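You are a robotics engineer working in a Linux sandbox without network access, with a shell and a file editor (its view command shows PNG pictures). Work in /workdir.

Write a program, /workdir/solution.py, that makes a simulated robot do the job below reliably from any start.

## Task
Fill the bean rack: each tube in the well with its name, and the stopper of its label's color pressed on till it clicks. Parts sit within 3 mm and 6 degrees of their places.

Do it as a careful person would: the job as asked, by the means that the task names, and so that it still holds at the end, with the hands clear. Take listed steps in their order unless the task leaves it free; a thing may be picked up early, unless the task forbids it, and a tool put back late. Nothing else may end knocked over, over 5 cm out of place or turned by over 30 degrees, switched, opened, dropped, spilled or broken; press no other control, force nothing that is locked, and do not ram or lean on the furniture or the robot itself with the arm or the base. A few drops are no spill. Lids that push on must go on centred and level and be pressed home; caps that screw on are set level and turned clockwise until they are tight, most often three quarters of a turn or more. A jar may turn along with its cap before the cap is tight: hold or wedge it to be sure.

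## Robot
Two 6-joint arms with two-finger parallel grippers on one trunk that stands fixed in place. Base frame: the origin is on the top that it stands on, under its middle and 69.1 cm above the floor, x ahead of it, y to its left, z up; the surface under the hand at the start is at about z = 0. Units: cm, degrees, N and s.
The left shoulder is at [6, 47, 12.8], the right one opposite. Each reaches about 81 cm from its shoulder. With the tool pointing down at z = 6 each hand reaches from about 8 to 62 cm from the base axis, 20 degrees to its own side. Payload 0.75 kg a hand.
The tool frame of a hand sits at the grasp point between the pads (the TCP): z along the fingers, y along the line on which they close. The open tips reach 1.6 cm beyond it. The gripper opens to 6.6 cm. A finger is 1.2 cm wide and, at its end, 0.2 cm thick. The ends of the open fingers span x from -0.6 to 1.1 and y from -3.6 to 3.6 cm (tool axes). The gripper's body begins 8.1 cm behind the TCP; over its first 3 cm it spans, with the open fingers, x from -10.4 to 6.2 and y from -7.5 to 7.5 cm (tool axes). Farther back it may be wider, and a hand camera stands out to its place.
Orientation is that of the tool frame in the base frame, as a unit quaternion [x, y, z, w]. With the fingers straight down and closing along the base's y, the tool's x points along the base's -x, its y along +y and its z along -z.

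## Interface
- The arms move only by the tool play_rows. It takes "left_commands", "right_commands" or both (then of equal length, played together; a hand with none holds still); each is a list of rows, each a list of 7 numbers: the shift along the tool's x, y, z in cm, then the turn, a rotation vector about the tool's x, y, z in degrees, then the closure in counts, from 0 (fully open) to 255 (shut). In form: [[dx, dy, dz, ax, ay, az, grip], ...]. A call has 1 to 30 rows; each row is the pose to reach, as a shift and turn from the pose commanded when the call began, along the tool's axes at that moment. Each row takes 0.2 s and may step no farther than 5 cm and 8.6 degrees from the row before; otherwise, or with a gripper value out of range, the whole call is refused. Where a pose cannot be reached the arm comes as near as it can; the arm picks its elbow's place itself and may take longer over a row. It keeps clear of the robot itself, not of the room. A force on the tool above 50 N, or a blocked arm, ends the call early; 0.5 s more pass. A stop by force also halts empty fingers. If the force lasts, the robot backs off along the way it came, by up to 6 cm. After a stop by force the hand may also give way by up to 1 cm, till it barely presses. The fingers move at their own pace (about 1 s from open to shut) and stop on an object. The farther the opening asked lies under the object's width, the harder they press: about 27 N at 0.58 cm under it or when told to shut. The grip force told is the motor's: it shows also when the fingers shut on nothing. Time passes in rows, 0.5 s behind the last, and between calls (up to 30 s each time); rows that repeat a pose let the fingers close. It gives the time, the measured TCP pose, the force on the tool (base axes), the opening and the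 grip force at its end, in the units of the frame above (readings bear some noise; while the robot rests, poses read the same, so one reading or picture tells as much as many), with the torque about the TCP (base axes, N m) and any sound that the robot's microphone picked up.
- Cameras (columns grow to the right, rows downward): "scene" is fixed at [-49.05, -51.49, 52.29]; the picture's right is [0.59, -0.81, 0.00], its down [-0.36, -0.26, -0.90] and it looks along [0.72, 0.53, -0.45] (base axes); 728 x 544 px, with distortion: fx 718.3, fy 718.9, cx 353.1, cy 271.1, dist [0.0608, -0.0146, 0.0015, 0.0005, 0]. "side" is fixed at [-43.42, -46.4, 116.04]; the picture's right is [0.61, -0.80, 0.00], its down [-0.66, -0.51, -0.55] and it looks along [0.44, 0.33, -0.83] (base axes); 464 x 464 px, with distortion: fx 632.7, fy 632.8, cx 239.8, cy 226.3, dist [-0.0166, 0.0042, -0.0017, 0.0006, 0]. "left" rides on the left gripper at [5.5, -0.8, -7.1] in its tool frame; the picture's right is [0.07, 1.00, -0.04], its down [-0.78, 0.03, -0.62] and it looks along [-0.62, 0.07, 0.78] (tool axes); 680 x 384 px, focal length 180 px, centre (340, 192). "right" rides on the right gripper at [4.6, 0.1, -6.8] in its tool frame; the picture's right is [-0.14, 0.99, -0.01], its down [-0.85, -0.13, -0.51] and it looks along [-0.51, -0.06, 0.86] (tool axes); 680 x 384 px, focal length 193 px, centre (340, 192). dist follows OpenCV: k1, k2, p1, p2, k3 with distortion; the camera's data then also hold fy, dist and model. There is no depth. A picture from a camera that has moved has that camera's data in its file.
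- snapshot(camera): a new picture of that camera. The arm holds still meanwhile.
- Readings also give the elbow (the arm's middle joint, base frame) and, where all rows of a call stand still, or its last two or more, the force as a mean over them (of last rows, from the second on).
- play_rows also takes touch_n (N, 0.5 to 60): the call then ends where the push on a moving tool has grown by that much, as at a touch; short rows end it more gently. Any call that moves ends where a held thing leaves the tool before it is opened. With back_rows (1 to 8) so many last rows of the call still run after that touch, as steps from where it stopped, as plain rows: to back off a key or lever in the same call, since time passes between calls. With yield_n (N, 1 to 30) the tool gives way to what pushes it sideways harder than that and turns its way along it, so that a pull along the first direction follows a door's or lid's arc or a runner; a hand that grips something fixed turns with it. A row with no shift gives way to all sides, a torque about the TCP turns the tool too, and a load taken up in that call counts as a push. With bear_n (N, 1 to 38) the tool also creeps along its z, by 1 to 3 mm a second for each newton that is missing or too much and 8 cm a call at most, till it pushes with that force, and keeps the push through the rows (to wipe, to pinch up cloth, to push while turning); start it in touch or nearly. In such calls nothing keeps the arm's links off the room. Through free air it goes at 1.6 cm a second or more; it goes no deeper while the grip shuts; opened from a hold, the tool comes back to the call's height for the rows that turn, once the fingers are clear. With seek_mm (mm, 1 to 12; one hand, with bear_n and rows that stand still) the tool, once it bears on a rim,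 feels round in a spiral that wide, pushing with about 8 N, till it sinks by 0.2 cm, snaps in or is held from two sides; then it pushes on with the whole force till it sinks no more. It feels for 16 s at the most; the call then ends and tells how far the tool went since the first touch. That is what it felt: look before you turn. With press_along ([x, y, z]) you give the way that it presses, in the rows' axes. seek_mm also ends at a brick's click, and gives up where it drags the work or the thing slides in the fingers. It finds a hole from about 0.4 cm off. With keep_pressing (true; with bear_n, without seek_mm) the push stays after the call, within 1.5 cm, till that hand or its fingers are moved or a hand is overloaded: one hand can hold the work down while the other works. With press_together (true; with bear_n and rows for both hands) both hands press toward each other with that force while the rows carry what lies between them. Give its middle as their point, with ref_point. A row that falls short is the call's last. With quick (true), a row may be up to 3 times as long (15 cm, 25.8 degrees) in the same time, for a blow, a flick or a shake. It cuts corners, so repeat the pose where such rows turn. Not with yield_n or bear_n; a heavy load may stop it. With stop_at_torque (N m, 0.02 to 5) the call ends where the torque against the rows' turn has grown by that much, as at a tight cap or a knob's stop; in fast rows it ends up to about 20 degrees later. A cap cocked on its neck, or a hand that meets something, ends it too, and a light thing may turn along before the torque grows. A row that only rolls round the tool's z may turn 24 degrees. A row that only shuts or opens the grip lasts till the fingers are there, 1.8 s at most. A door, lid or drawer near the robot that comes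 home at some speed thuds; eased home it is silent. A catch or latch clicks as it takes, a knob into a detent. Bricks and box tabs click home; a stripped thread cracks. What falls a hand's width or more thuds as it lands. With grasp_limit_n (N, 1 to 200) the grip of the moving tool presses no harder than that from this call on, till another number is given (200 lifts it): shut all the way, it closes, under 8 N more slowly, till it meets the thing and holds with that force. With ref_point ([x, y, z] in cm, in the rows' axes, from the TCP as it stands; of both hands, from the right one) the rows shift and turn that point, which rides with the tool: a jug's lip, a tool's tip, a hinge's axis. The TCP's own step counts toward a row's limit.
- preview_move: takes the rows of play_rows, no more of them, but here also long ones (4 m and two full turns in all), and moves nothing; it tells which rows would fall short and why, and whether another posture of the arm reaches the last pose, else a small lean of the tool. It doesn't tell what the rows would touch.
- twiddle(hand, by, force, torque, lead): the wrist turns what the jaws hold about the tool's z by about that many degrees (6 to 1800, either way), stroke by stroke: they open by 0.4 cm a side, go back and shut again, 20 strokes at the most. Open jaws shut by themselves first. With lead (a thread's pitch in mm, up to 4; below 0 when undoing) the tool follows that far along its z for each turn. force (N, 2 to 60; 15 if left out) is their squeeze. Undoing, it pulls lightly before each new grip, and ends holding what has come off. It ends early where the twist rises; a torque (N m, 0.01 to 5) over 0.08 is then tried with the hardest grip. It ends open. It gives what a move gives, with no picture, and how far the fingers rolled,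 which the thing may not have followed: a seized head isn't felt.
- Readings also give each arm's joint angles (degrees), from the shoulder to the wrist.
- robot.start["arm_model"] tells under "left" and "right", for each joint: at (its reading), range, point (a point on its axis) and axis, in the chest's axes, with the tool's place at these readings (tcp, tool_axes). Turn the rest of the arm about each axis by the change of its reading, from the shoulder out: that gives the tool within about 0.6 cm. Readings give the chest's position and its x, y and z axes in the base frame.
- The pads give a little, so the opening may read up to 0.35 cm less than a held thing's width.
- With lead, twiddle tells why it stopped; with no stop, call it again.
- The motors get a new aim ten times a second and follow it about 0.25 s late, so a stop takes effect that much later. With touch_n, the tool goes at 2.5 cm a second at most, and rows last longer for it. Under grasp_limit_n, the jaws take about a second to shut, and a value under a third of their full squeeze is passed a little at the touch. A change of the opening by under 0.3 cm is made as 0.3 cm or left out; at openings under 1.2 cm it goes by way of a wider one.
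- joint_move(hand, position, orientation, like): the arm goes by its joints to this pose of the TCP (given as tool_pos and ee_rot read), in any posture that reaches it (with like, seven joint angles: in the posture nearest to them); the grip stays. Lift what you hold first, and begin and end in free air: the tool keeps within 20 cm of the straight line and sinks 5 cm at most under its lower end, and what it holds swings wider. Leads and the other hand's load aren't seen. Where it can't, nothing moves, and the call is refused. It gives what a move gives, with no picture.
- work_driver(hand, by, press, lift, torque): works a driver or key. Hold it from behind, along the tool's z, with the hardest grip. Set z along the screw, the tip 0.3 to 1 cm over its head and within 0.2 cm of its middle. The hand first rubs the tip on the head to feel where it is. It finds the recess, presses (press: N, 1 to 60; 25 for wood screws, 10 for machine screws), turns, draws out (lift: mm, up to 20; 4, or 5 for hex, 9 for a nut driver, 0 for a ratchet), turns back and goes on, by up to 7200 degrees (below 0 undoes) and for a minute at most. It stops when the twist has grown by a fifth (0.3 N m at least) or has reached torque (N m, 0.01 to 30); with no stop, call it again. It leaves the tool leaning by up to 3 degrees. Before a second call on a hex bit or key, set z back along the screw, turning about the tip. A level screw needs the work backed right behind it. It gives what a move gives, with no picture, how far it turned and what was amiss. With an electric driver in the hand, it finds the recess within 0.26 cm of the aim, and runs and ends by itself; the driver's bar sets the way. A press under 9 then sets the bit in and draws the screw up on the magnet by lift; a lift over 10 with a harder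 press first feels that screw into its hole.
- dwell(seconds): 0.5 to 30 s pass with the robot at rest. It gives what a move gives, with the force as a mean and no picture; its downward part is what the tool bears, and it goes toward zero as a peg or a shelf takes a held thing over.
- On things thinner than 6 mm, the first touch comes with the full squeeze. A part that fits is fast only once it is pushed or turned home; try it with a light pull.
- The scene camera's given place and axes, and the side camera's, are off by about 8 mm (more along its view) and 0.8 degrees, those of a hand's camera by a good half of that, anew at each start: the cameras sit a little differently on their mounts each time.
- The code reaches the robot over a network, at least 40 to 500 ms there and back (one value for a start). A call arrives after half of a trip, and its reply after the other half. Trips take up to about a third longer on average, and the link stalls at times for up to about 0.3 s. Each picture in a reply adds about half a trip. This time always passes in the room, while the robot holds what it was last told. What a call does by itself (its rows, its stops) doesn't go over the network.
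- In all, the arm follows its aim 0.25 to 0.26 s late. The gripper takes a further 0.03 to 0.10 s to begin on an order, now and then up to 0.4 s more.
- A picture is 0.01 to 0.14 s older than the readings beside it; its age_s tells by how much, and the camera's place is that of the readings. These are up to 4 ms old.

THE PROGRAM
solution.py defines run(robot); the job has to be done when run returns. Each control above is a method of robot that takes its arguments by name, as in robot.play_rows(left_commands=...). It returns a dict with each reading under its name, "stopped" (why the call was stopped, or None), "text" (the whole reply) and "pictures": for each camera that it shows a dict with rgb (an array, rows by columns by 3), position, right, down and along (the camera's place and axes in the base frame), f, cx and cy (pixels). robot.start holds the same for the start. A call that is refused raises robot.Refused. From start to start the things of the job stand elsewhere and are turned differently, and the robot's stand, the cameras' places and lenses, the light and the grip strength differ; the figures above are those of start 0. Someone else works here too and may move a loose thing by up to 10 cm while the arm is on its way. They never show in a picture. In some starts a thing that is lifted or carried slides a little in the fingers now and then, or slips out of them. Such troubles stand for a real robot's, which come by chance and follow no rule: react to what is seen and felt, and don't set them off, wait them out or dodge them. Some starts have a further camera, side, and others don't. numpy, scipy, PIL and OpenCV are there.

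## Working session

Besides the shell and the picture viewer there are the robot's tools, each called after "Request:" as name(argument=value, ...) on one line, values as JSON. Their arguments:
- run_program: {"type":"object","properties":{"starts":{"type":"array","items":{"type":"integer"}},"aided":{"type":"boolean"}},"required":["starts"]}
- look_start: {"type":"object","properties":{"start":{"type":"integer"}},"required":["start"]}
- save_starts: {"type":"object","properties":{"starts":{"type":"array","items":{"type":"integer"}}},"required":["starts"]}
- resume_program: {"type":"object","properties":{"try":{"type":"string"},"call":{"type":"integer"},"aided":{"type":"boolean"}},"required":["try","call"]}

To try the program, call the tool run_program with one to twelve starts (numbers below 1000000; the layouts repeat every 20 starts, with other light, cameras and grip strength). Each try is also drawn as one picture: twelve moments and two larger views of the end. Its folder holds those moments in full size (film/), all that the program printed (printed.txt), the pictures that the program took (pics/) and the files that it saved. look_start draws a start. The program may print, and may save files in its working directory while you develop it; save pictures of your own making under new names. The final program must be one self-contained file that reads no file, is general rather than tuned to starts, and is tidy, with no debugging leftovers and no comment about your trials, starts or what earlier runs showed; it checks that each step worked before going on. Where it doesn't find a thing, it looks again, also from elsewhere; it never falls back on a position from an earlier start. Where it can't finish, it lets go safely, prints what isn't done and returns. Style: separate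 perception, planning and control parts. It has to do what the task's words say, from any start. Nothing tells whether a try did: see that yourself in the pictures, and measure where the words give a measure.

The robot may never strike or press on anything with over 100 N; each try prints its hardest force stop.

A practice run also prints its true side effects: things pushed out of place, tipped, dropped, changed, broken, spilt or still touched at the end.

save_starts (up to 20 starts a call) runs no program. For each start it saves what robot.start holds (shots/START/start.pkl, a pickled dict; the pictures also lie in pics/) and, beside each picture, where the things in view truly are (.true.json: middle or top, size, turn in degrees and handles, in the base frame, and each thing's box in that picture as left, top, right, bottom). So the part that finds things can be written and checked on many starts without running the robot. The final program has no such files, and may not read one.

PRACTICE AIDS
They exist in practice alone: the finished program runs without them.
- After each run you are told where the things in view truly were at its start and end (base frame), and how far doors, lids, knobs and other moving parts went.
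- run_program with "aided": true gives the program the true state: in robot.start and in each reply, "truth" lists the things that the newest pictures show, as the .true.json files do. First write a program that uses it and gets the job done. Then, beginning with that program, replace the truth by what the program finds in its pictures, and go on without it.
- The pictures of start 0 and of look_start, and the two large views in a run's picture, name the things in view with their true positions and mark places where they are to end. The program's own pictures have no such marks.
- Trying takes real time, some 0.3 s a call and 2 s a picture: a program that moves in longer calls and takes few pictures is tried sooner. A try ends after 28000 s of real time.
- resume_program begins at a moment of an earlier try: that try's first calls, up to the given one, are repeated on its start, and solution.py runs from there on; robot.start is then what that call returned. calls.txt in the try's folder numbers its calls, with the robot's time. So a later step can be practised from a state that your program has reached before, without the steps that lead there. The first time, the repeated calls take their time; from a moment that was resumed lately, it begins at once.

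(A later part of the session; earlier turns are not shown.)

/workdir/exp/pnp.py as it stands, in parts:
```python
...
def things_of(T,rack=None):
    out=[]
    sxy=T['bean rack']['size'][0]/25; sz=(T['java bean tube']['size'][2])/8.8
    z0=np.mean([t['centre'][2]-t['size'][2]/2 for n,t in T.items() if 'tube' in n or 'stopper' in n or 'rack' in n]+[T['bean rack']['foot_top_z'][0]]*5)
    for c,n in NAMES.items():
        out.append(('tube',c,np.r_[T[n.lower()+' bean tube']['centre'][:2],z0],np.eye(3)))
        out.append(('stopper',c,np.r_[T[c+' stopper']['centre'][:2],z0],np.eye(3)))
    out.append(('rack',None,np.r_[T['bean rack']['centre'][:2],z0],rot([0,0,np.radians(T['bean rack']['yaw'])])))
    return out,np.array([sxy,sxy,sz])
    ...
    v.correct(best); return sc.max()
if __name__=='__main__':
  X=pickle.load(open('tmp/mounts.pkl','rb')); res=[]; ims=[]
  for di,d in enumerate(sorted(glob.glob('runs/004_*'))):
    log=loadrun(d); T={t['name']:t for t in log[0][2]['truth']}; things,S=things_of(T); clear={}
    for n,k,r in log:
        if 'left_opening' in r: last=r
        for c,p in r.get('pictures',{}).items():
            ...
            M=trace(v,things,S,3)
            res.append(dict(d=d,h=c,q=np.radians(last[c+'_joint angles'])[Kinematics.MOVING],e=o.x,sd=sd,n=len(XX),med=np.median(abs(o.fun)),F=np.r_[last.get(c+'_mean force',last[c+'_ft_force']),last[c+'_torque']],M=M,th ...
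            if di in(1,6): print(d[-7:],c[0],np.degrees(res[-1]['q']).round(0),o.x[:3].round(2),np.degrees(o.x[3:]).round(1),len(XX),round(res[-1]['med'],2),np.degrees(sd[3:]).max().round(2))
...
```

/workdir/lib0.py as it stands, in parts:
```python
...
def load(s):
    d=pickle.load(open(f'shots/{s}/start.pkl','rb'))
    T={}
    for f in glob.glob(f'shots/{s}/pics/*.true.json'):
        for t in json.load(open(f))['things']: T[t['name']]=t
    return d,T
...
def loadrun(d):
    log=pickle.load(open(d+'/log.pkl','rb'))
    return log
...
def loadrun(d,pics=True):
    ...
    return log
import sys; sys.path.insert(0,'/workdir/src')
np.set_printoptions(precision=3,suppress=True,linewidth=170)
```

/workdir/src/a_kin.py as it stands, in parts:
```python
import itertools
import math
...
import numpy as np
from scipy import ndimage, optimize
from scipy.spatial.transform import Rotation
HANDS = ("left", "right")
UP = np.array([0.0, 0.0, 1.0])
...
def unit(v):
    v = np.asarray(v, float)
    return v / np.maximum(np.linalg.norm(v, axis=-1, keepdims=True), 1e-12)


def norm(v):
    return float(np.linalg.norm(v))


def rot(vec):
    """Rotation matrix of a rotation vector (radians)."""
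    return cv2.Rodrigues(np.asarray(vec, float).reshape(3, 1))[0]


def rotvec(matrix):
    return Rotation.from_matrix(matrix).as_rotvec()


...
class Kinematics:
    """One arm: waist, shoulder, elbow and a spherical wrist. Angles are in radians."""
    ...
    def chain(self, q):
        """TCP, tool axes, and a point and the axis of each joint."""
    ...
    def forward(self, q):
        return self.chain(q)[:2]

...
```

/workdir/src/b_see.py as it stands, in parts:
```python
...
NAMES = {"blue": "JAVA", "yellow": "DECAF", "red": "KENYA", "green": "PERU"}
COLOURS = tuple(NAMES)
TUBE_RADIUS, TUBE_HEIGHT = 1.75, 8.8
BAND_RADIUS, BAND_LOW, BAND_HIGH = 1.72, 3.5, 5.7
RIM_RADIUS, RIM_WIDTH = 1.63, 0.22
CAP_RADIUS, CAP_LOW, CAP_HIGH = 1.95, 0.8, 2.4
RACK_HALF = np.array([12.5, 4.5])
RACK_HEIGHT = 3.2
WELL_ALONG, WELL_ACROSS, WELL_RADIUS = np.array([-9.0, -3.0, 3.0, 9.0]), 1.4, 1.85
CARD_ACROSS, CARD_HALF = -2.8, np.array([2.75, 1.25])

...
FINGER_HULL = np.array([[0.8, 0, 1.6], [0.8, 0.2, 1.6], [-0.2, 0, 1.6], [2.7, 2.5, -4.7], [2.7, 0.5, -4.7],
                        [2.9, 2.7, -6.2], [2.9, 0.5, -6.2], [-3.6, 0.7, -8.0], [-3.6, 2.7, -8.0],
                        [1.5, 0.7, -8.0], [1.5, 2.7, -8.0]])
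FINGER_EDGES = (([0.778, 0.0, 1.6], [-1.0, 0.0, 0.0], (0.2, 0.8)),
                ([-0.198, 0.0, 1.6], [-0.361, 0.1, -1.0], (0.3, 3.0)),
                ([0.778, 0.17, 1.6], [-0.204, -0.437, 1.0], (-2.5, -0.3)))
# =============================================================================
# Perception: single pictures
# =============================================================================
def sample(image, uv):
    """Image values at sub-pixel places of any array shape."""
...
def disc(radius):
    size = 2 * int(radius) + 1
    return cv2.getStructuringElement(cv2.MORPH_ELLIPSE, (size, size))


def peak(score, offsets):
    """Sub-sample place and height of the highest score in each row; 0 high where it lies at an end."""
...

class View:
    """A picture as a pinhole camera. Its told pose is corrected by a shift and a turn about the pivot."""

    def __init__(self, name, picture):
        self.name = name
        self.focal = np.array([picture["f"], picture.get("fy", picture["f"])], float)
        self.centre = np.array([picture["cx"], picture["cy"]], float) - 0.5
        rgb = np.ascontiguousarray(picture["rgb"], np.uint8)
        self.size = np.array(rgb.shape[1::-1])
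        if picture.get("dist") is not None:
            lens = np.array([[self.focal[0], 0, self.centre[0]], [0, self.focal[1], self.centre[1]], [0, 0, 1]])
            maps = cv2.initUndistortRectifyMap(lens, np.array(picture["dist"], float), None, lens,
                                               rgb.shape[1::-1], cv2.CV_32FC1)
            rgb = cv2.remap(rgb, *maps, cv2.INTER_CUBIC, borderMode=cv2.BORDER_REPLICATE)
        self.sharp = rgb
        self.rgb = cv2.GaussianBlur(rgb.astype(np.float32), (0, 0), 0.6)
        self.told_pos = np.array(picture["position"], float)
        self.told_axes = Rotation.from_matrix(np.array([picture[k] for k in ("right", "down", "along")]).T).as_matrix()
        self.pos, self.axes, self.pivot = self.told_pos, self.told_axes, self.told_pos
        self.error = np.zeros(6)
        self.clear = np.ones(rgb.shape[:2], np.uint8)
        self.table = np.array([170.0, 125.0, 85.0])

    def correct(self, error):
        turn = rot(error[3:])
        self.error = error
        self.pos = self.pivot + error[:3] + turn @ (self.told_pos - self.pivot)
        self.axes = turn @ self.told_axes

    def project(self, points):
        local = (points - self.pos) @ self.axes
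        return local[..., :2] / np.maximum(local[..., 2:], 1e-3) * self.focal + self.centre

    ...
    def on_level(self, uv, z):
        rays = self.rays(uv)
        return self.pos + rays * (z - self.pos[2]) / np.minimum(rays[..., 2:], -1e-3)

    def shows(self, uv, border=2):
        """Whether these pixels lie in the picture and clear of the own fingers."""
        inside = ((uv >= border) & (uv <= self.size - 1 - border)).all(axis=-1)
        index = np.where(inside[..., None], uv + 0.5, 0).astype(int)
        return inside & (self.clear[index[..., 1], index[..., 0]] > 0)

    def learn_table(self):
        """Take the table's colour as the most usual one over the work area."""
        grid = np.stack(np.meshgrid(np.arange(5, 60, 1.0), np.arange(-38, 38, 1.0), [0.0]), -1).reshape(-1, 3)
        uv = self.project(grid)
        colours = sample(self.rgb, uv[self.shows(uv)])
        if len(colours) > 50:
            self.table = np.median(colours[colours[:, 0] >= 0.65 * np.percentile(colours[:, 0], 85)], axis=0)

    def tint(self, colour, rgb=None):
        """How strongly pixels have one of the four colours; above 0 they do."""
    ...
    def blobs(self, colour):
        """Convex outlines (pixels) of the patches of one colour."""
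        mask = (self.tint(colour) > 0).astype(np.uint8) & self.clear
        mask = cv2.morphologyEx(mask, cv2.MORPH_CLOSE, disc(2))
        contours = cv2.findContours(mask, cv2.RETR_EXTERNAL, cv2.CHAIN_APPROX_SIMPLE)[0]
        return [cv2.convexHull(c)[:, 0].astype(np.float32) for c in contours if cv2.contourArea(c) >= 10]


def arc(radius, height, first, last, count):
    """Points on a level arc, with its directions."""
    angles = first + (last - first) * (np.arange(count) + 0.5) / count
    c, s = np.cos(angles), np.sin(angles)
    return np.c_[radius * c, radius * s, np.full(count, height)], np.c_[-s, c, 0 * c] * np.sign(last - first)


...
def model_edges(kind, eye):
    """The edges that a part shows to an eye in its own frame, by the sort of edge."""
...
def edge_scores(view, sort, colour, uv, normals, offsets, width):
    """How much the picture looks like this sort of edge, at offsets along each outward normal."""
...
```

```bash
cd /workdir && python3 - <<'E'
s=open('src/b_see.py').read()
s=s.replace("1.72, 3.5, 5.7","1.69, 3.45, 5.9").replace("RIM_WIDTH = 1.63, 0.22","RIM_WIDTH = 1.66, 0.22").replace("1.95, 0.8, 2.4","1.93, 0.75, 2.28").replace("-2.8, np.array([2.75, 1.25])","-2.72, np.array([2.72, 1.24])")
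s+='''

def fit_mount(views, opening):
    """Where a hand's camera truly sits: the shift that lays the finger edges on their image.

    The views are given in tool axes. Fingers stay dark in all of them while the room changes.
    """
    view = views[0]
    image = np.mean([v.rgb.max(axis=2) for v in views], axis=0)
    points, directions = [], []
    for side in (-1, 1):
        for start, direction, stretch in FINGER_EDGES:
            steps = np.linspace(*stretch, 8)[:, None]
            points.append((np.add(start, [0, opening / 2, 0]) + steps * direction) * [1, side, 1])
            directions.append(np.tile(np.multiply(direction, [side, 1, side]), (8, 1)))
    points, directions = np.vstack(points), np.vstack(directions)

    def outline(shift):
        uv = view.project(points - shift)
        along = unit(view.project(points + 0.01 * directions - shift) - uv)
        return uv, along[..., ::-1] * [-1, 1]

    steps = np.arange(-1.8, 1.81, 0.1)
    shifts = np.stack(np.meshgrid(steps[7:-7], steps[7:-7], steps), -1).reshape(-1, 1, 3) @ view.axes.T
    uv, normals = outline(shifts)
    soft = np.log(cv2.GaussianBlur(image, (0, 0), 1.5) + 15)
    shift = shifts[(sample(soft, uv + 2 * normals) - sample(soft, uv - 2 * normals)).mean(axis=1).argmax(), 0]
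    for reach in (5, 3):
        uv, normals = outline(shift)
        offsets = np.arange(-reach, reach + 0.1, 0.5)
        spots = uv[:, None] + offsets[:, None] * normals[:, None]
        found, height = peak(sample(image, spots + normals[:, None]) - sample(image, spots - normals[:, None]), offsets)
        seen = uv + found[:, None] * normals
        shift = optimize.least_squares(lambda s: np.r_[((outline(s)[0] - seen) * normals).sum(1) * (height > 8), s / 3],
                                       shift, loss="cauchy", f_scale=0.7).x
    return shift


def finger_mask(view, opening):
    """Pixels that the fingers leave clear, for a view in tool axes."""
    mask = np.ones(view.size[::-1], np.uint8)
    pairs = np.array(list(itertools.combinations(FINGER_HULL + [0, opening / 2, 0], 2)))
    steps = np.linspace(0, 1, 12)[:, None, None]
    cloud = (pairs[:, 0] * steps + pairs[:, 1] * (1 - steps)).reshape(-1, 3)
    for side in (-1, 1):
        points = cloud * [1, side, 1]
        points = points[(points - view.pos) @ view.axes[:, 2] > 0.3]
        cv2.fillConvexPoly(mask, cv2.convexHull(view.project(points).astype(np.int32)), 0)
    return cv2.erode(mask, disc(3))


def level_grid(xs, ys, z):
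    return np.stack(np.meshgrid(xs, ys, [z], indexing="ij"), -1)[:, :, 0]


def rack_template(yaw, scale, cell):
    """Log brightness of the rack's top with a strip of table around it, and where that holds."""
    steps = np.arange(-round(15.6 / cell) * 3 - 1, round(15.6 / cell) * 3 + 2) * cell / 3
    local = (level_grid(steps, steps, 0) @ rot([0, 0, yaw]))[..., :2] / scale
    along, across = abs(abs(abs(local[..., 0]) - 6) - 3), local[..., 1]
    beyond = (abs(local) - RACK_HALF).max(axis=-1)
    image = np.where(beyond < 0, -1.0, 0.0)
    image[np.hypot(along, across - WELL_ACROSS) < WELL_RADIUS] = -1.3
    image[(along < CARD_HALF[0]) & (abs(across - CARD_ACROSS) < CARD_HALF[1])] = 0.3
    return [cv2.resize(a.astype(np.float32), None, fx=1 / 3, fy=1 / 3, interpolation=cv2.INTER_AREA)
            for a in (image, beyond < 1.2)]


def spot_rack(view, level, middle, reach, yaws, scales, cell=0.5):
    """Best match of the rack in a bird's-eye copy of the picture: (score, x, y, yaw, scale)."""
    margin = round(15.6 / cell)
    xs, ys = (m + np.arange(-round(r / cell) - margin, round(r / cell) + margin + 1) * cell
              for m, r in zip(middle, reach))
    fine = [np.linspace(a[0] - cell / 3, a[-1] + cell / 3, 3 * len(a)) for a in (xs, ys)]
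    uv = view.project(level_grid(*fine, level))
    bright = cv2.morphologyEx(np.log(sample(view.rgb, uv).mean(axis=-1) + 8), cv2.MORPH_CLOSE, disc(1))
    image, shown = (cv2.resize(a.astype(np.float32), (len(ys), len(xs)), interpolation=cv2.INTER_AREA)
                    for a in (bright - bright.mean(), view.shows(uv)))
    shown = (shown > 0.99).astype(np.float32)
    best = (-1.0, middle[0], middle[1], yaws[0], 1.0)
    for yaw, scale in itertools.product(yaws, scales):
        model, mask = rack_template(yaw, scale, cell)
        n, si, sii, sm, smm, sim = (cv2.matchTemplate(shown * image ** i, mask * model ** m, cv2.TM_CCORR)
                                    for i, m in ((0, 0), (1, 0), (2, 0), (0, 1), (0, 2), (1, 1)))
        n = np.maximum(n, 1)
        score = (sim - si * sm / n) / np.sqrt(np.maximum((sii - si * si / n) * (smm - sm * sm / n), 1.0))
        score *= np.interp(n / mask.sum(), [0.2, 0.4, 0.9], [0, 0.8, 1])
        i, j = np.unravel_index(score.argmax(), score.shape)
        best = max(best, (float(score[i, j]), xs[i + margin], ys[j + margin], yaw, scale))
    return best


def word_image(word, size):
    """A word in plain capitals that fills an image of this size."""
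    page = np.zeros((160, 700), np.uint8)
    cv2.putText(page, word, (20, 120), cv2.FONT_HERSHEY_SIMPLEX, 4, 255, 14, cv2.LINE_AA)
    x, y, w, h = cv2.boundingRect(page)
    return cv2.resize(page[y:y + h, x:x + w].astype(np.float32) / 255, size, interpolation=cv2.INTER_AREA)


def word_scores(ink, widths, heights):
    """How well each name matches somewhere in an upright image of ink, by colour order."""
    scores = np.full(len(COLOURS), -1.0)
    for (i, word), width, height in itertools.product(enumerate(NAMES.values()), widths, heights):
        model = cv2.GaussianBlur(np.pad(word_image(word, (width, height)), 3), (0, 0), 1.2)
        model -= 0.7 * cv2.GaussianBlur(model, (0, 0), 5)
        scores[i] = max(scores[i], cv2.matchTemplate(ink, model, cv2.TM_CCOEFF_NORMED).max())
    return scores
'''
open('src/b_see.py','w').write(s)
E
cat > src/c_world.py <<'E'
from b_see import *  # DEV

# =============================================================================
# Perception: one estimate of the parts' places and of the cameras' and arms' errors
# =============================================================================

class FixedError:
    """A fixed camera is off by one shift and one turn."""

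    SPREAD = [0.8] * 3 + [0.012] * 3
    JITTER = np.array([0.02] * 3 + [0.0003] * 3)

    @staticmethod
    def of_view(values, view):
        return values.copy(), np.eye(6)


class ArmError:
    """A hand is off by the base's shift and turn, joint offsets, bending, the tool's shift and its camera's turn."""

    SPREAD = [0.4] * 3 + [0.005] * 3 + [0.01, 0.005, 0.005] + [0.035] * 3 + [0.003] * 3 + [0.05] * 3 + [0.006] * 3
    JITTER = np.array([0.04] * 3 + [0.002] * 3)

    def __init__(self, kinematics):
        self.kinematics = kinematics

    def of_tool(self, values, q):
        """Shift and turn from the read to the true tool pose, and their slopes."""
        tcp, axes, points, joint_axes = self.kinematics.chain(q)
        weight = 0.7 * points[4] + 0.3 * tcp
        bending = np.diag((np.cross(weight - points, -UP) * joint_axes).sum(axis=1) / 30)[:, [1, 2, 4]]
        true_tcp, true_axes = self.kinematics.forward(q + values[6:12] + bending @ values[12:15])
        base = rot(values[3:6])
        true_tcp = points[0] + values[:3] + base @ (true_tcp + true_axes @ values[15:18] - points[0])
        joints = np.vstack([np.cross(joint_axes, tcp - points).T, joint_axes.T])
        slopes = np.zeros((6, len(values)))
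        slopes[:, :6] = np.eye(6)
        slopes[:3, 3:6] = np.cross(np.eye(3), tcp - points[0]).T
        slopes[:, 6:12], slopes[:, 12:15], slopes[:3, 15:18], slopes[3:, 18:] = joints, joints @ bending, axes, axes
        return np.r_[true_tcp - tcp, rotvec(base @ true_axes @ axes.T)], slopes

    def of_view(self, values, view):
        error, slopes = self.of_tool(values, view.joints)
        return error + slopes[:, 18:] @ values[18:], slopes


class Part:
    """A tube, a stopper or the rack. Its frame sits in the middle of its foot."""

    def __init__(self, kind, colour, index):
        self.kind, self.colour, self.index = kind, colour, index
        self.base = np.eye(3)
        self.known = False
        self.radius, self.height = {"tube": (TUBE_RADIUS, TUBE_HEIGHT), "stopper": (CAP_RADIUS, CAP_TOP),
                                    "rack": (norm(RACK_HALF), RACK_HEIGHT)}[kind]

    def __str__(self):
        return f"{self.colour} {self.kind}" if self.colour else self.kind


Marks = collections.namedtuple("Marks", "view part sort points uv normals sigma expected")


def centroid(polygon):
    moments = cv2.moments(polygon)
    if moments["m00"] < 1e-3:
        return polygon.mean(axis=0)
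    return np.array([moments["m10"], moments["m01"]]) / moments["m00"]


def overlap(a, b):
    """Common share of two convex polygons."""
    common = cv2.intersectConvexConvex(a.astype(np.float32), b.astype(np.float32))[0]
    areas = cv2.contourArea(a.astype(np.float32)), cv2.contourArea(b.astype(np.float32))
    common = min(common, *areas)
    return common / max(sum(areas) - common, 1e-6)


class World:
    """A Gaussian over table height, part sizes, part poses and camera errors, refined by edges in pictures."""

    EDGE_SIGMA = {"card": 0.4, "block": 0.5, "paint": 0.6, "rim": 0.8}

    def __init__(self, error_models):
        self.mean, self.spread = np.zeros(0), np.zeros(0)
        self.shape = self._add([0.0, 1.0, 1.0], [1.0, 0.06, 0.08])
        self.errors = {name: (model, self._add(np.zeros(len(model.SPREAD)), model.SPREAD))
                       for name, model in error_models.items()}
        self.rack = self._add_part("rack", None)
        self.tubes = {colour: self._add_part("tube", colour) for colour in COLOURS}
        self.stoppers = {colour: self._add_part("stopper", colour) for colour in COLOURS}
        self.parts = [self.rack, *self.tubes.values(), *self.stoppers.values()]
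        self.cov = np.diag(self.spread ** 2)
        self.prior = self.mean.copy()

    def _add(self, values, spread):
        self.mean, self.spread = np.r_[self.mean, values], np.r_[self.spread, spread]
        return np.arange(len(self.mean) - len(values), len(self.mean))

    def _add_part(self, kind, colour):
        return Part(kind, colour, self._add(np.zeros(6), np.ones(6)))

    @property
    def table(self):
        return self.mean[self.shape[0]]

    @property
    def scale(self):
        return self.mean[self.shape[[1, 1, 2]]]

    def pose(self, part):
        values = self.mean[part.index]
        return values[:3] + self.table * UP, rot(values[3:]) @ part.base

    def point(self, part, local):
        pos, axes = self.pose(part)
        return pos + (np.asarray(local, float) * self.scale) @ axes.T

    def tilt(self, part):
        return math.degrees(math.acos(np.clip(self.pose(part)[1][2, 2], -1, 1)))

    def put(self, part, pos, axes, spread=None, frame=np.eye(3)):
        """Believe anew that a part is here; without a spread it stands on the table, somewhere near."""
        if spread is None:
            spread = [1.5, 1.5, 0.01, 0.001, 0.001, 0.1]
        self.mean[part.index] = self.prior[part.index] = np.r_[pos - self.table * UP, 0, 0, 0]
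        self.cov[part.index, :] = self.cov[:, part.index] = 0
        part.base, part.known = axes, True
        self.loosen(part, spread, frame)

    def loosen(self, part, spread, frame=np.eye(3)):
        scaled = np.kron(np.eye(2), frame) * spread
        self.cov[np.ix_(part.index, part.index)] += scaled @ scaled.T

    def aim(self, view):
        """Give a view its best known pose; returns the slopes of that pose."""
        model, index = self.errors[view.name]
        error, slopes = model.of_view(self.mean[index], view)
        view.correct(error + view.jitter)
        return slopes

    def tool_error(self, hand, q):
        model, index = self.errors[hand]
        return model.of_tool(self.mean[index], q)[0]

    def hides(self, part, eye, points, margin=0.1):
        """Which of these points the part hides from the eye."""
        pos, axes = self.pose(part)
        start = (eye - pos) @ axes / self.scale
        way = (points - eye) @ axes / self.scale + 1e-9
        half = RACK_HALF if part.kind == "rack" else np.full(2, part.radius + margin)
        low, high = (np.r_[-half, 0] - start) / way, (np.r_[half, part.height] - start) / way
        enter, leave = np.minimum(low, high).max(axis=-1), np.maximum(low, high).min(axis=-1)
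        if part.kind != "rack":
            square = (way[..., :2] ** 2).sum(axis=-1)
            nearest = -(way[..., :2] @ start[:2]) / square
            chord = np.sqrt(np.maximum(nearest ** 2 - (start[:2] @ start[:2] - half[0] ** 2) / square, 0))
            enter, leave = np.maximum(enter, nearest - chord), np.minimum(leave, nearest + chord)
        return np.maximum(enter, 0) < np.minimum(leave, 1)

    def visible(self, view, points, but=None):
        shown = view.shows(view.project(points))
        for other in self.parts:
            if other.known and other is not but and shown.any():
                shown &= ~self.hides(other, view.pos, points)
        return shown

    def paint_outline(self, view, kind, pos, axes):
        """Convex outline of the colour that a part at this pose would show, or None."""
        edges = model_edges(kind, (view.pos - pos) @ axes / self.scale).get("paint")
        if edges is None or (pos - view.pos) @ view.axes[:, 2] < 3:
            return None
        return cv2.convexHull(view.project(pos + (edges[0] * self.scale) @ axes.T).astype(np.float32))[:, 0]

    def trace(self, view, part, reach):
        """Find a part's edges within about reach (cm) of where they are expected."""
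        pos, axes = self.pose(part)
        found = []
        for sort, (local, directions) in model_edges(part.kind, (view.pos - pos) @ axes / self.scale).items():
            points = self.point(part, local)
            shown = self.visible(view, points, but=part)
            if shown.sum() < 4:
                continue
            local, directions, points = local[shown], directions[shown], points[shown]
            uv = view.project(points)
            normals = unit(view.project(points + 0.01 * directions @ axes.T) - uv)[:, ::-1] * [-1, 1]
            radial = unit(local * [1, 1, 0]) @ axes.T * RIM_WIDTH
            width = abs(((view.project(points + radial) - uv) * normals).sum(axis=1))
            zoom = view.focal[0] / np.median((points - view.pos) @ view.axes[:, 2])
            pixels = round(min(2 + reach * zoom, 25))
            offsets = np.arange(-pixels, pixels + 0.1, 0.5)
            scores = edge_scores(view, sort, part.colour, uv, normals, offsets, width)
            offset, strength = peak(scores * (1 - 0.3 * (offsets / pixels) ** 2), offsets)
            uv = uv + offset[:, None] * normals
            good = (strength > 0.08) & view.shows(uv)
            sigma = math.hypot(self.EDGE_SIGMA[sort], 0.025 * zoom)
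            if good.sum() < max(4, 0.3 * len(good)):
                good[:] = False
            found.append(Marks(view, part, sort, local[good], uv[good], normals[good], sigma, len(good)))
        return found

    def misses(self, marks):
        """How far, in sigmas, marks lie from the edges as now estimated."""
        return ((marks.view.project(self.point(marks.part, marks.points)) - marks.uv) * marks.normals).sum(1) / marks.sigma

    def support(self, found, part):
        """How many of a part's edge points were met, and how many should have been."""
        own = [marks for marks in found if marks.part is part]
        return sum(int((abs(self.misses(m)) < 2).sum()) for m in own), sum(m.expected for m in own)

    def solve(self, views, found, slack=1.0, rounds=3):
        """Robust Gauss-Newton steps from the prior; returns the covariance that would result."""
        size = len(self.mean)
        places = {view: size + 6 * k + np.arange(6) for k, view in enumerate(views)}
        jitter = np.concatenate([self.errors[view.name][0].JITTER for view in views])
        prior = linalg.block_diag(np.linalg.inv(self.cov), np.diag(jitter ** -2.0))
        for _ in range(rounds):
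            slopes = {view: self.aim(view) for view in views}
            hessian = prior.copy()
            gradient = prior @ np.concatenate([self.mean - self.prior] + [view.jitter for view in views])
            for marks in found:
                view, part = marks.view, marks.part
                if not len(marks.uv):
                    continue
                pos, axes = self.pose(part)
                points = self.point(part, marks.points)
                local, scaled = (points - view.pos) @ view.axes, marks.normals * view.focal / marks.sigma
                pull = np.c_[scaled, -(scaled * local[:, :2]).sum(axis=1) / local[:, 2]] / local[:, 2:] @ view.axes.T
                stretch = pull @ axes * marks.points
                camera = -np.c_[pull, np.cross(points - view.pivot - view.error[:3], pull)]
                rows = np.c_[pull[:, 2], stretch[:, :2].sum(axis=1), stretch[:, 2], pull, np.cross(points - pos, pull),
                             camera @ slopes[view], camera]
                index = np.r_[self.shape, part.index, self.errors[view.name][1], places[view]]
                miss = self.misses(marks)
                weight = min(1.0, 10 / len(miss)) / (1 + (miss / slack) ** 2)
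                hessian[np.ix_(index, index)] += rows.T * weight @ rows
                gradient[index] += rows.T @ (weight * miss)
            step = -np.linalg.solve(hessian, gradient)
            self.mean += step[:size]
            for view in views:
                view.jitter = view.jitter + step[places[view]]
        for view in views:
            self.aim(view)
        return np.linalg.inv(hessian)[:size, :size]

    def fit(self, views, reaches=(0.35, 0.15, 0.1)):
        """Trace and solve in turn; returns the last marks and the covariance."""
        for view in views:
            self.aim(view)
        for reach in reaches:
            found = [marks for view in views for part in self.parts if part.known
                     for marks in self.trace(view, part, reach)]
            cov = self.solve(views, found, slack=10 * reach)
        return found, cov

    def commit(self, cov):
        self.prior, self.cov = self.mean.copy(), cov

    def undo(self, views):
        self.mean = self.prior.copy()
        for view in views:
            view.jitter = np.zeros(6)
            self.aim(view)

    def refit(self, views):
        """Estimate everything afresh from these views together, starting at the present values."""
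        self.cov, self.prior = np.diag(self.spread ** 2), np.zeros(len(self.mean))
        self.prior[self.shape[1:]] = 1.0
        for part in self.parts:
            if part.known:
                self.put(part, *self.pose(part))
        found, cov = self.fit(views)
        self.commit(cov)
        return found

    # ---- the rack

    def rack_yaw(self):
        axes = self.pose(self.rack)[1]
        return math.atan2(axes[1, 0], axes[0, 0])

    def rack_share(self, view):
        """How much of the rack's top the view should show, and how large."""
        self.aim(view)
        points = self.point(self.rack, level_grid(np.linspace(-12, 12, 9), [-3.5, -2, 1, 4], RACK_HEIGHT).reshape(-1, 3))
        way = points.mean(axis=0) - view.pos
        return self.visible(view, points, but=self.rack).mean(), view.focal[0] / norm(way) * abs(unit(way)[2]) ** 0.5

    def search_rack(self, view):
        """Look for the rack all over the table."""
        self.aim(view)
        return spot_rack(view, self.table + RACK_HEIGHT * self.scale[2], (32, 0), (26, 34),
                         np.radians(np.arange(0, 360, 7.5)), [self.scale[0]], cell=0.75)

    def lock_on_rack(self, view, reach):
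        """Pull a view, and the rack, onto where the rack shows near its expected place. True if its edges then fit."""
        self.aim(view)
        level = self.table + RACK_HEIGHT * self.scale[2]
        score, x, y, yaw, scale = spot_rack(view, level, self.pose(self.rack)[0][:2], (reach, reach),
                                            self.rack_yaw() + np.radians([-7, -3.5, 0, 3.5, 7]),
                                            self.scale[0] * np.array([0.9, 0.95, 1, 1.05, 1.1]))
        if score < 0.5:
            return False
        local = np.array([[-9, CARD_ACROSS, RACK_HEIGHT], [9, CARD_ACROSS, RACK_HEIGHT]]).repeat(2, axis=0)
        uv = view.project([x, y, level] + (local * [scale, scale, 0]) @ rot([0, 0, yaw]).T)
        self.solve([view], [Marks(view, self.rack, "spot", local, uv, np.tile(np.eye(2), (2, 1)), 2.0, 4)], slack=100)
        found, cov = self.fit([view], (0.5, 0.35, 0.2, 0.1))
        met, expected = self.support(found, self.rack)
        if met < max(35, 0.55 * expected):
            self.undo([view])
            return False
        self.commit(cov)
        return True

    def read_cards(self, views):
        """The well of each colour's name, and by how much that order beats the next best."""
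        total, weights = np.zeros((4, 4)), np.zeros((4, 1))
        for well, along in enumerate(WELL_ALONG):
            grid = level_grid(along + np.linspace(-2.65, 2.65, 80), CARD_ACROSS + np.linspace(1.1, -1.1, 34), RACK_HEIGHT)
            points = self.point(self.rack, grid.transpose(1, 0, 2))
            shots = []
            for view in views:
                if self.visible(view, points[::8, ::8], but=self.rack).all():
                    uv = view.project(points)
                    shots.append((min(norm(uv[17, 0] - uv[17, -1]), 2.5 * norm(uv[0, 40] - uv[-1, 40])), view, uv))
            for size, view, uv in sorted(shots, key=lambda shot: -shot[0])[:4]:
                ink = -sample(view.sharp, uv).mean(axis=-1).astype(np.float32)
                scores = word_scores(ink - 0.7 * cv2.GaussianBlur(ink, (0, 0), 5), (62, 66, 70, 73), (14, 17, 20))
                weight = size * max(scores.max(), 0.01) ** 2
                total[well] += weight * scores
                weights[well] += weight
        scores = total / np.maximum(weights, 1e-6)
        orders = sorted(((scores[order, range(4)].sum(), order) for order in itertools.permutations(range(4))), reverse=True)
        return dict(zip(COLOURS, orders[0][1])), orders[0][0] - orders[1][0]

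    # ---- tubes and stoppers

    def likeness(self, view, part, pos, axes, slack):
        """How well a patch of the part's colour fits it at this pose, give or take slack (cm); None if out of view."""
        outline = self.paint_outline(view, part.kind, pos, axes)
        if outline is None or view.shows(outline).mean() < 0.7:
            return None
        middle, pixels = centroid(outline), slack * view.focal[0] / ((pos - view.pos) @ view.axes[:, 2])
        best = 0.0
        for blob, blob_middle in view.blobs(part.colour):
            way = blob_middle - middle
            if norm(way) < 5 * pixels + 20:
                best = max(best, overlap(outline + way * min(1.0, pixels / max(norm(way), 1e-6)), blob))
        return best

    def guesses(self, view, part, axes, lift):
        """Places at which the part, turned so, would explain a patch of its colour."""
        middle = axes[:, 2] * self.scale[2] * (0.53 if part.kind == "tube" else 0.65) * part.height
        level = self.table + lift + middle[2]
        for blob, blob_middle in view.blobs(part.colour):
            target = view.on_level(blob_middle, level)
            if not (-8 < target[0] < 72 and abs(target[1]) < 52):
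                continue
            pos, outline = target - middle, None
            for _ in range(3):
                outline = self.paint_outline(view, part.kind, pos, axes)
                if outline is None:
                    break
                pos = pos + target - view.on_level(centroid(outline), level)
            if outline is not None and overlap(outline, blob) > 0.45:
                yield pos

    def search(self, part, views, axes=np.eye(3), lift=0.0):
        """The place on the table that the views agree on best: (evidence, number of views, place)."""
        best, tried = (0.0, 0, None), []
        for view in views:
            for pos in self.guesses(view, part, axes, lift):
                if any(norm(pos - other) < 0.3 for other in tried):
                    continue
                tried.append(pos)
                fits = np.array([f for f in (self.likeness(v, part, pos, axes, 0.5) for v in views) if f is not None])
                evidence = np.interp(fits, [0.1, 0.45, 0.85], [-0.3, 0, 1]).sum()
                if evidence > best[0]:
                    best = (float(evidence), int((fits > 0.55).sum()), pos)
        return best
E
python3 - <<'E'
s=open('/workdir/src/b_see.py').read()
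s=s.replace("CAP_RADIUS, CAP_LOW, CAP_HIGH = 1.93, 0.75, 2.28","CAP_RADIUS, CAP_LOW, CAP_HIGH, CAP_TOP = 1.93, 0.75, 2.28, 2.4")
s=s.replace("""        self.error = np.zeros(6)
""","""        self.error, self.jitter, self.joints = np.zeros(6), np.zeros(6), None
        self._blobs = {}
""")
a=s.index('        """Convex outlines (pixels)'); b=s.index('def arc(')
s=s[:a]+'''        """Convex outline and middle (pixels) of each patch of one colour."""
        if colour not in self._blobs:
            mask = cv2.morphologyEx((self.tint(colour) > 0).astype(np.uint8) & self.clear, cv2.MORPH_CLOSE, disc(2))
            contours = cv2.findContours(mask, cv2.RETR_EXTERNAL, cv2.CHAIN_APPROX_SIMPLE)[0]
            hulls = [cv2.convexHull(c)[:, 0].astype(np.float32) for c in contours if cv2.contourArea(c) >= 10]
            self._blobs[colour] = [(hull, centroid(hull)) for hull in hulls]
        return self._blobs[colour]


'''+s[b:]
w=open('/workdir/src/c_world.py').read()
a=w.index('def centroid'); b=w.index('class World')
s=s.replace('class View:',w[a:b]+'class View:'); w=w[:a]+w[b:]
s=s.replace('def word_image','@functools.lru_cache(maxsize=None)\ndef word_image')
open('/workdir/src/b_see.py','w').write(s); open('/workdir/src/c_world.py','w').write(w)
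k=open('/workdir/src/a_kin.py').read()
k=k.replace('import itertools','import collections\nimport functools\nimport itertools').replace('import ndimage, optimize','import linalg, ndimage, optimize')
open('/workdir/src/a_kin.py','w').write(k)
E
cat >> src/c_world.py <<'E'


class Eyes:
    """Turns pictures into views; knows where each hand's camera truly sits beside its fingers."""

    def __init__(self):
        self.shift = {hand: np.zeros(3) for hand in HANDS}

    @staticmethod
    def in_tool_axes(hand, picture, reading):
        view = View(hand, picture)
        pos, axes = read_pose(reading, hand)
        view.pos, view.axes = (view.pos - pos) @ axes, axes.T @ view.axes
        return view

    def calibrate(self, hand, shots):
        views = [self.in_tool_axes(*shot) for shot in shots]
        self.shift[hand] = fit_mount(views, shots[0][2][hand + "_opening"])

    def view(self, name, picture, reading):
        view = View(name, picture)
        if name in HANDS:
            view.pivot, axes = read_pose(reading, name)
            view.joints = read_joints(reading, name)
            view.told_pos = view.told_pos + axes @ self.shift[name]
            view.pos, view.axes = (view.told_pos - view.pivot) @ axes, axes.T @ view.axes
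            view.clear = finger_mask(view, reading[name + "_opening"])
            view.correct(np.zeros(6))
        view.learn_table()
        return view


def map_rack(world, views):
    """Find the rack and tie every camera to it. False if no view shows it."""
    spots = []
    for view in views:
        spots.append((world.search_rack(view), len(spots)))
        if spots[-1][0][0] > 0.7:
            break
    for (score, x, y, yaw, _), k in sorted(spots, reverse=True)[:4]:
        world.put(world.rack, np.array([x, y, world.table]), rot([0, 0, yaw]), [4, 4, 0.01, 0.001, 0.001, 0.1])
        world.rack.known = score > 0.5 and world.lock_on_rack(views[k], 2)
        if world.rack.known:
            break
    else:
        return False
    locked = collections.Counter([views[k].name])
    for view in sorted(views, key=lambda v: -world.rack_share(v)[0] ** 3 * world.rack_share(v)[1]):
        if locked[view.name] < (3 if view.name in HANDS else 1) and world.rack_share(view)[0] > 0.5:
            locked[view.name] += world.lock_on_rack(view, 4 if locked[view.name] else 9)
    return True
E
cat >> src/a_kin.py <<'E'


def read_pose(reading, hand):
    return np.array(reading[hand + "_tool_pos"], float), Rotation.from_quat(reading[hand + "_ee_rot"]).as_matrix()


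def read_joints(reading, hand):
    return np.radians(reading[hand + "_joint angles"])[Kinematics.MOVING]
E
cat > exp/t_map.py <<'E'
import sys,time; sys.path.insert(0,'/workdir')
from lib0 import *
from c_world import *
def build(d,side=True):
    log=loadrun(d); st=log[0][2]; T={t['name']:t for t in st['truth']}; shots=[]
    for n,k,r in log:
        if 'left_opening' in r: last=r
        for c,p in r.get('pictures',{}).items():
            if c in HANDS and last[c+'_opening']<6: continue
            if c not in HANDS and (sum(s[0]==c for s in shots)>=2 or (c=='side' and not side)): continue
            shots.append((c,p,last))
    t=time.time(); eyes=Eyes()
    for h in HANDS: eyes.calibrate(h,[s for s in shots if s[0]==h])
    views=sorted([eyes.view(*s) for s in shots],key=lambda v:v.name in HANDS)
    w=World({c:ArmError(Kinematics(st['arm_model'][c],np.array([0,0,12.8]))) if c in HANDS else FixedError for c in st['pictures']})
    t1=time.time(); ok=map_rack(w,views); t2=time.time(); ev=[]
    for p in w.parts[1:]:
        e,n,pos=w.search(p,[v for v in views if w.aim(v) is not None]); ev.append(round(e,1))
        if pos is not None: w.put(p,pos,np.eye(3))
    t3=time.time(); f=w.refit(views); t4=time.time()
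    print(d,ok,ev,w.read_cards(views),np.diff([t,t1,t2,t3,t4,time.time()]).round(1))
    nm=lambda p:'bean rack' if p.kind=='rack' else p.colour+' stopper' if p.kind=='stopper' else NAMES[p.colour].lower()+' bean tube'
    print('  err',np.array([w.pose(p)[0][:2]-T[nm(p)]['centre'][:2] for p in w.parts]).T.round(2).tolist())
    print('  z',round(w.table,2),T['bean rack']['foot_top_z'],(w.scale*[25,9,8.8]).round(2),T['bean rack']['size'],T['java bean tube']['size'][2],[round(a/b,2) for a,b in (w.support(f,p) for p in w.parts)],np.std([v.jitter for v in views],0))
    return w,views,T
if __name__=='__main__':
  for d in sorted(glob.glob('runs/004_*')): build(d,False)
E
export OPENBLAS_NUM_THREADS=1; python3 exp/t_map.py
```

```text
runs/004_start0 False [0.6, 6.0, 3.5, 3.0, 2.6, 9.0, 6.1, 5.9] ({'blue': 1, 'yellow': 2, 'red': 3, 'green': 0}, np.float64(0.005812307156436658)) [0.7 0.2 2.3 0.9 0.3]
  err [[-30.7, -43.6, -0.37, -0.68, -0.51, 0.14, -0.65, -0.28, -0.46], [5.2, -47.21, -0.06, 0.1, -0.01, 0.1, 0.09, 0.11, 0.18]]Traceback (most recent call last):
  File "/workdir/exp/t_map.py", line 27, in <module>
    for d in sorted(glob.glob('runs/004_*')): build(d,False)
                                              ~~~~~^^^^^^^^^
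  File "/workdir/exp/t_map.py", line 24, in build
    print('  z',round(w.table,2),T['bean rack']['foot_top_z'],(w.scale*[25,9,8.8]).round(2),T['bean rack']['size'],T['java bean tube']['size'][2],[round(a/b,2) for a,b in (w.support(f,p) for p in w.parts)],np.std([v.jitter for v in views],0))
                                                                                                                                                         ~^~
ZeroDivisionError: division by zero
```

```bash
cd /workdir && export OPENBLAS_NUM_THREADS=1; cat > tmp/d.py <<'E'
import sys; sys.path.insert(0,'/workdir/exp')
from t_map import *
import c_world
o=c_world.spot_rack
def sp(v,*a,**k):
    r=o(v,*a,**k); print(v.name,np.round(r,2)); return r
c_world.spot_rack=sp
os_=World.support
def su(s,f,p):
    r=os_(s,f,p); print(r,[(m.sort,len(m.uv),m.expected) for m in f if m.part is p],s.mean[:3],s.pose(p)[0]); return r
World.support=su
try: build('runs/004_start0')
except Exception as e: print(e)
E
python3 tmp/d.py | cut -c1-250 | head -12
```

```text
scene [ 0.75 23.   33.75  4.06  1.  ]
scene [ 0.77 24.5  35.75 -2.16  0.9 ]
(0, 114) [('card', 0, 56), ('block', 0, 58)] [0. 1. 1.] [23.   33.75  0.  ]
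runs/004_start0 False [0.7, 6.4, 3.6, 3.2, 3.8, 10.8, 7.8, 7.3] ({'blue': 1, 'yellow': 2, 'red': 0, 'green': 3}, np.float64(0.017262579257826594)) [0.8 0.2 2.5 1.  0.3]
  err [[-30.7, -41.66, -0.32, -0.55, -0.41, -0.4, -0.49, -0.27, -0.38], [5.2, -46.4, 0.05, 0.1, 0.08, 0.31, 0.11, 0.14, 0.16]]
(0, 0) [] [-0.338  0.978  1.069] [ 0.     0.    -0.338]
division by zero
```

```bash
cd /workdir && export OPENBLAS_NUM_THREADS=1; python3 - <<'E'
s=open('src/b_see.py').read()
a=s.index('def rack_template'); b=s.index('@functools')
s=s[:a]+'''def rack_template(yaw, scale, cell):
    """Paleness of the rack's top with a strip of table around it, where that holds, and where the cards are."""
    steps = np.arange(-round(15.6 / cell) * 3 - 1, round(15.6 / cell) * 3 + 2) * cell / 3
    local = (level_grid(steps, steps, 0) @ rot([0, 0, yaw]))[..., :2] / scale
    along, across = abs(abs(abs(local[..., 0]) - 6) - 3), local[..., 1]
    beyond = (abs(local) - RACK_HALF).max(axis=-1)
    cards = (along < CARD_HALF[0]) & (abs(across - CARD_ACROSS) < CARD_HALF[1])
    image = np.where(beyond < 0, -0.7, 0.0)
    image[np.hypot(along, across - WELL_ACROSS) < WELL_RADIUS] = -0.8
    image[cards] = 0.5
    return [cv2.resize(a.astype(np.float32), None, fx=1 / 3, fy=1 / 3, interpolation=cv2.INTER_AREA)
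            for a in (image, beyond < 1.2, cards)]


def spot_rack(view, level, middle, reach, yaws, scales, cell=0.5):
    """Best match of the rack in a bird's-eye copy of the picture: (score, x, y, yaw, scale)."""
    margin = round(15.6 / cell)
    xs, ys = (m + np.arange(-round(r / cell) - margin, round(r / cell) + margin + 1) * cell
              for m, r in zip(middle, reach))
    fine = [np.linspace(a[0] - cell / 3, a[-1] + cell / 3, 3 * len(a)) for a in (xs, ys)]
    uv = view.project(level_grid(*fine, level))
    pale = np.log((sample(view.rgb, uv) + 8) / (view.table + 8)) @ [0.1, 0.3, 0.6]
    pale = cv2.morphologyEx(np.clip(pale, -0.8, 0.6), cv2.MORPH_CLOSE, disc(1))
    image, shown = (cv2.resize(a.astype(np.float32), (len(ys), len(xs)), interpolation=cv2.INTER_AREA)
                    for a in (pale, view.shows(uv)))
    shown = (shown > 0.99).astype(np.float32)
    best = (-1.0, middle[0], middle[1], yaws[0], 1.0)
    for yaw, scale in itertools.product(yaws, scales):
        model, mask, cards = rack_template(yaw, scale, cell)
        n, si, sii, sm, smm, sim = (cv2.matchTemplate(shown * image ** i, mask * model ** m, cv2.TM_CCORR)
                                    for i, m in ((0, 0), (1, 0), (2, 0), (0, 1), (0, 2), (1, 1)))
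        n = np.maximum(n, 1)
        score = (sim - si * sm / n) / np.sqrt(np.maximum((sii - si * si / n) * (smm - sm * sm / n), 1.0))
        card_area, card_sum = (cv2.matchTemplate(a, cards, cv2.TM_CCORR) for a in (shown, shown * image))
        score *= np.interp(n / mask.sum(), [0.2, 0.4, 0.9], [0, 0.8, 1])
        score *= np.interp(card_sum / np.maximum(card_area, 0.3 * cards.sum()), [-0.05, 0.12], [0.4, 1])
        i, j = np.unravel_index(score.argmax(), score.shape)
        best = max(best, (float(score[i, j]), xs[i + margin], ys[j + margin], yaw, scale))
    return best


'''+s[b:]
open('src/b_see.py','w').write(s)
E
cat > exp/t_rack.py <<'E'
import sys; sys.path.insert(0,'/workdir/exp')
from t_map import *
for s in range(40):
    st,T=load(s); out=[]
    if 'bean rack' not in T: continue
    for c in ('scene','side'):
        w=World({c:FixedError}); v=Eyes().view(c,st['pictures'][c],st); r=w.search_rack(v); ok=map_rack(w,[v])
        out.append(f"{r[0]:.2f} {norm(np.array(r[1:3])-T['bean rack']['centre'][:2]):.0f} {int(ok)} "+(''.join(map(str,w.read_cards([v])[0].values()))+f' {w.read_cards([v])[1]:.2f}' if ok else ''))
    print(s,out,end='\n' if s%2 else '')
E
python3 exp/t_rack.py;python3 exp/t_map.py
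```

```text
0 ['0.71 0 1 0123 0.67', '0.74 0 1 0123 0.59']1 ['0.69 2 1 3210 0.59', '0.61 1 1 3210 0.43']
2 ['0.74 6 1 1203 0.61', '0.72 1 1 1203 0.49']3 ['0.73 2 1 0321 0.56', '0.80 1 1 0321 0.71']
4 ['0.79 1 1 1032 0.68', '0.75 1 1 1032 0.69']5 ['0.52 2 1 1023 0.50', '0.46 33 0 ']
6 ['0.58 24 0 ', '0.63 34 0 ']7 ['0.78 0 0 ', '0.70 1 1 3120 0.73']
8 ['0.65 3 1 1203 0.48', '0.61 31 0 ']9 ['0.63 3 1 3012 0.57', '0.63 0 1 3012 0.51']
10 ['0.78 2 1 0312 0.43', '0.77 1 1 0312 0.56']11 ['0.70 3 1 1032 0.18', '0.47 26 0 ']
12 ['0.53 2 1 2301 0.50', '0.50 20 0 ']13 ['0.53 6 1 3201 0.65', '0.68 1 1 3201 0.68']
14 ['0.70 1 1 2013 0.66', '0.75 1 1 2013 0.53']15 ['0.64 2 1 1302 0.48', '0.68 1 1 1302 0.51']
16 ['0.81 1 1 1032 0.57', '0.59 9 0 ']17 ['0.75 1 1 2130 0.48', '0.60 0 1 2130 0.58']
18 ['0.68 2 1 0132 0.65', '0.53 36 0 ']20 ['0.68 3 1 0123 0.57', '0.70 4 1 0123 0.47']21 ['0.68 5 0 ', '0.73 1 1 3210 0.47']
22 ['0.73 1 1 1203 0.73', '0.66 25 0 ']23 ['0.74 2 1 0321 0.44', '0.74 2 1 0321 0.45']
24 ['0.69 3 1 1032 0.55', '0.55 25 0 ']25 ['0.78 4 1 1023 0.44', '0.76 2 1 1023 0.55']
26 ['0.59 0 1 2130 0.59', '0.59 1 1 2130 0.63']27 ['0.56 5 0 ', '0.64 2 1 3120 0.75']
28 ['0.64 32 0 ', '0.64 27 0 ']29 ['0.78 1 1 3012 0.41', '0.68 2 1 3012 0.52']
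30 ['0.74 3 1 0312 0.69', '0.76 3 1 0312 0.63']31 ['0.78 2 1 1032 0.44', '0.63 1 1 1032 0.57']
32 ['0.66 1 1 2301 0.59', '0.63 0 1 2301 0.60']33 ['0.71 1 1 3201 0.56', '0.68 1 1 3201 0.63']
34 ['0.70 7 0 ', '0.69 1 1 2013 0.49']35 ['0.65 29 0 ', '0.42 30 0 ']
36 ['0.69 2 1 1032 0.61', '0.55 32 0 ']37 ['0.76 1 1 2130 0.67', '0.51 29 0 ']
38 ['0.50 2 0 ', '0.60 32 0 ']runs/004_start0 True [0.7, 10.9, 6.3, 3.9, 5.6, 18.7, 11.2, 12.7] ({'blue': 0, 'yellow': 1, 'red': 2, 'green': 3}, np.float64(0.7600612471276449)) [0.8 1.3 2.1 1.2 0.3]
  err [[-0.05, -43.08, -0.11, -0.06, -0.02, -0.12, 0.01, -0.05, -0.01], [0.25, -47.35, 0.18, 0.17, 0.19, 0.21, 0.21, 0.15, 0.2]]
  z -0.07 [0.0, 3.3] [24.5   8.82  9.41] [24.6, 8.9, 3.4] 9.3 [0.93, 0.1, 0.68, 0.67, 0.56, 0.98, 0.86, 0.92, 0.96] [0.006 0.007 0.007 0.    0.    0.   ]
runs/004_start1 True [3.4, 1.8, 6.3, 3.3, 11.4, 8.5, 16.6, 14.4] ({'blue': 3, 'yellow': 2, 'red': 1, 'green': 0}, np.float64(0.7262694178046822)) [0.7 1.6 2.3 1.3 0.3]
  err [[0.05, -23.39, 0.06, 0.19, -0.07, -0.01, 0.12, -0.07, 0.17], [-0.06, -14.9, -0.19, -0.11, -0.07, 0.04, 0.1, -0.05, -0.08]]
  z -0.27 [-0.1, 3.0] [24.13  8.69  8.66] [24.2, 8.7, 3.1] 8.5 [0.93, 0.07, 0.48, 0.66, 0.58, 0.9, 0.93, 0.94, 0.95] [0.027 0.019 0.013 0.001 0.002 0.001]
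runs/004_start13 True [3.2, 8.7, 11.2, 3.5, 10.1, 14.3, 11.0, 10.2] ({'blue': 3, 'yellow': 2, 'red': 0, 'green': 1}, np.float64(0.7498008390275257)) [0.7 1.5 2.2 1.2 0.3]
  err [[0.09, 13.81, 0.17, 0.11, -2.46, 0.1, 0.07, 0.15, 0.07], [-0.27, 40.67, -0.24, -0.21, -34.27, -0.27, -0.26, -0.24, -0.24]]
  z -0.63 [-0.6, 2.7] [25.87  9.31  8.94] [25.9, 9.3, 3.2] 8.9 [0.91, 0.05, 0.52, 0.65, 0.04, 0.88, 0.91, 0.97, 1.0] [0.006 0.007 0.007 0.    0.    0.001]
runs/004_start2 True [2.6, 5.4, 6.5, 4.1, 10.9, 14.4, 13.6, 13.6] ({'blue': 1, 'yellow': 2, 'red': 0, 'green': 3}, np.float64(0.7224406842919251)) [0.7 1.3 2.3 1.2 0.3]
  err [[0.33, -20.16, 0.11, 0.34, 0.37, 0.17, 0.44, 0.45, 0.35], [0.2, 13.68, 0.15, 0.42, 0.11, 0.15, 0.25, 0.25, 0.16]]
  z -0.64 [-0.6, 2.4] [25.83  9.3   8.29] [25.9, 9.3, 3.0] 8.2 [0.92, 0.07, 0.66, 0.61, 0.72, 0.99, 0.9, 0.99, 0.98] [0.012 0.01  0.008 0.001 0.001 0.001]
runs/004_start25 True [1.2, 10.8, 2.6, 3.1, 6.5, 19.0, 7.6, 10.9] ({'blue': 1, 'yellow': 0, 'red': 2, 'green': 3}, np.float64(0.6929429775843938)) [0.6 1.5 2.4 1.3 0.3]
  err [[0.36, 0.37, 0.43, 0.35, -28.7, 0.38, 0.32, 0.36, 0.36], [0.09, -0.01, 0.01, 0.02, 38.25, 0.02, 0.05, 0.01, -0.02]]
  z -1.14 [-0.9, 2.6] [24.66  8.88  9.59] [24.8, 8.9, 3.5] 9.5 [0.83, 0.36, 0.7, 0.55, 0.04, 0.98, 0.92, 0.84, 0.99] [0.011 0.008 0.009 0.    0.001 0.001]
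runs/004_start4 True [2.9, 4.4, 7.3, 2.1, 12.1, 16.0, 17.2, 12.9] ({'blue': 1, 'yellow': 0, 'red': 3, 'green': 2}, np.float64(0.7253233190562991)) [0.6 1.3 2.3 1.4 0.3]
  err [[0.28, 0.33, 0.24, 0.29, 0.33, 0.28, 0.23, 0.35, 0.35], [-0.16, -0.15, -0.17, -0.13, -0.22, -0.18, -0.12, -0.2, -0.17]]
  z -0.95 [-0.8, 2.4] [23.87  8.59  8.99] [24.0, 8.6, 3.3] 9.0 [0.85, 0.63, 0.7, 0.68, 0.55, 0.98, 0.89, 0.97, 0.98] [0.004 0.006 0.007 0.    0.    0.   ]
runs/004_start6 True [3.5, 7.8, 2.5, 6.6, 12.5, 12.4, 14.8, 13.2] ({'blue': 2, 'yellow': 1, 'red': 3, 'green': 0}, np.float64(0.7034464639320959)) [0.7 1.6 2.2 1.3 0.3]
  err [[0.58, 0.62, 0.55, 0.49, 0.56, 0.53, 0.55, 0.52, 0.55], [-0.02, -0.04, -0.01, -0.02, 0.01, 0.0, -0.01, -0.01, -0.07]]
  z -0.76 [-0.8, 2.6] [23.34  8.4   9.4 ] [23.4, 8.4, 3.4] 9.3 [0.95, 0.55, 0.62, 0.64, 0.39, 0.94, 0.95, 0.97, 0.97] [0.007 0.01  0.006 0.    0.    0.001]
runs/004_start9 True [2.1, 4.4, 3.0, 2.1, 8.4, 10.7, 12.7, 8.9] ({'blue': 3, 'yellow': 0, 'red': 1, 'green': 2}, np.float64(0.711405373966139)) [0.7 1.5 2.2 1.3 0.3]
  err [[0.18, 20.41, 0.23, 3.72, -24.64, 0.22, 0.18, 0.26, 0.21], [0.27, -44.87, 0.19, -6.57, -19.5, 0.21, 0.3, 0.26, 0.36]]
  z -0.83 [-0.8, 2.4] [24.7   8.89  8.93] [24.8, 8.9, 3.2] 8.9 [0.88, 0.06, 0.54, 0.08, 0.05, 0.99, 0.92, 0.77, 0.96] [0.008 0.006 0.007 0.001 0.001 0.001]
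```

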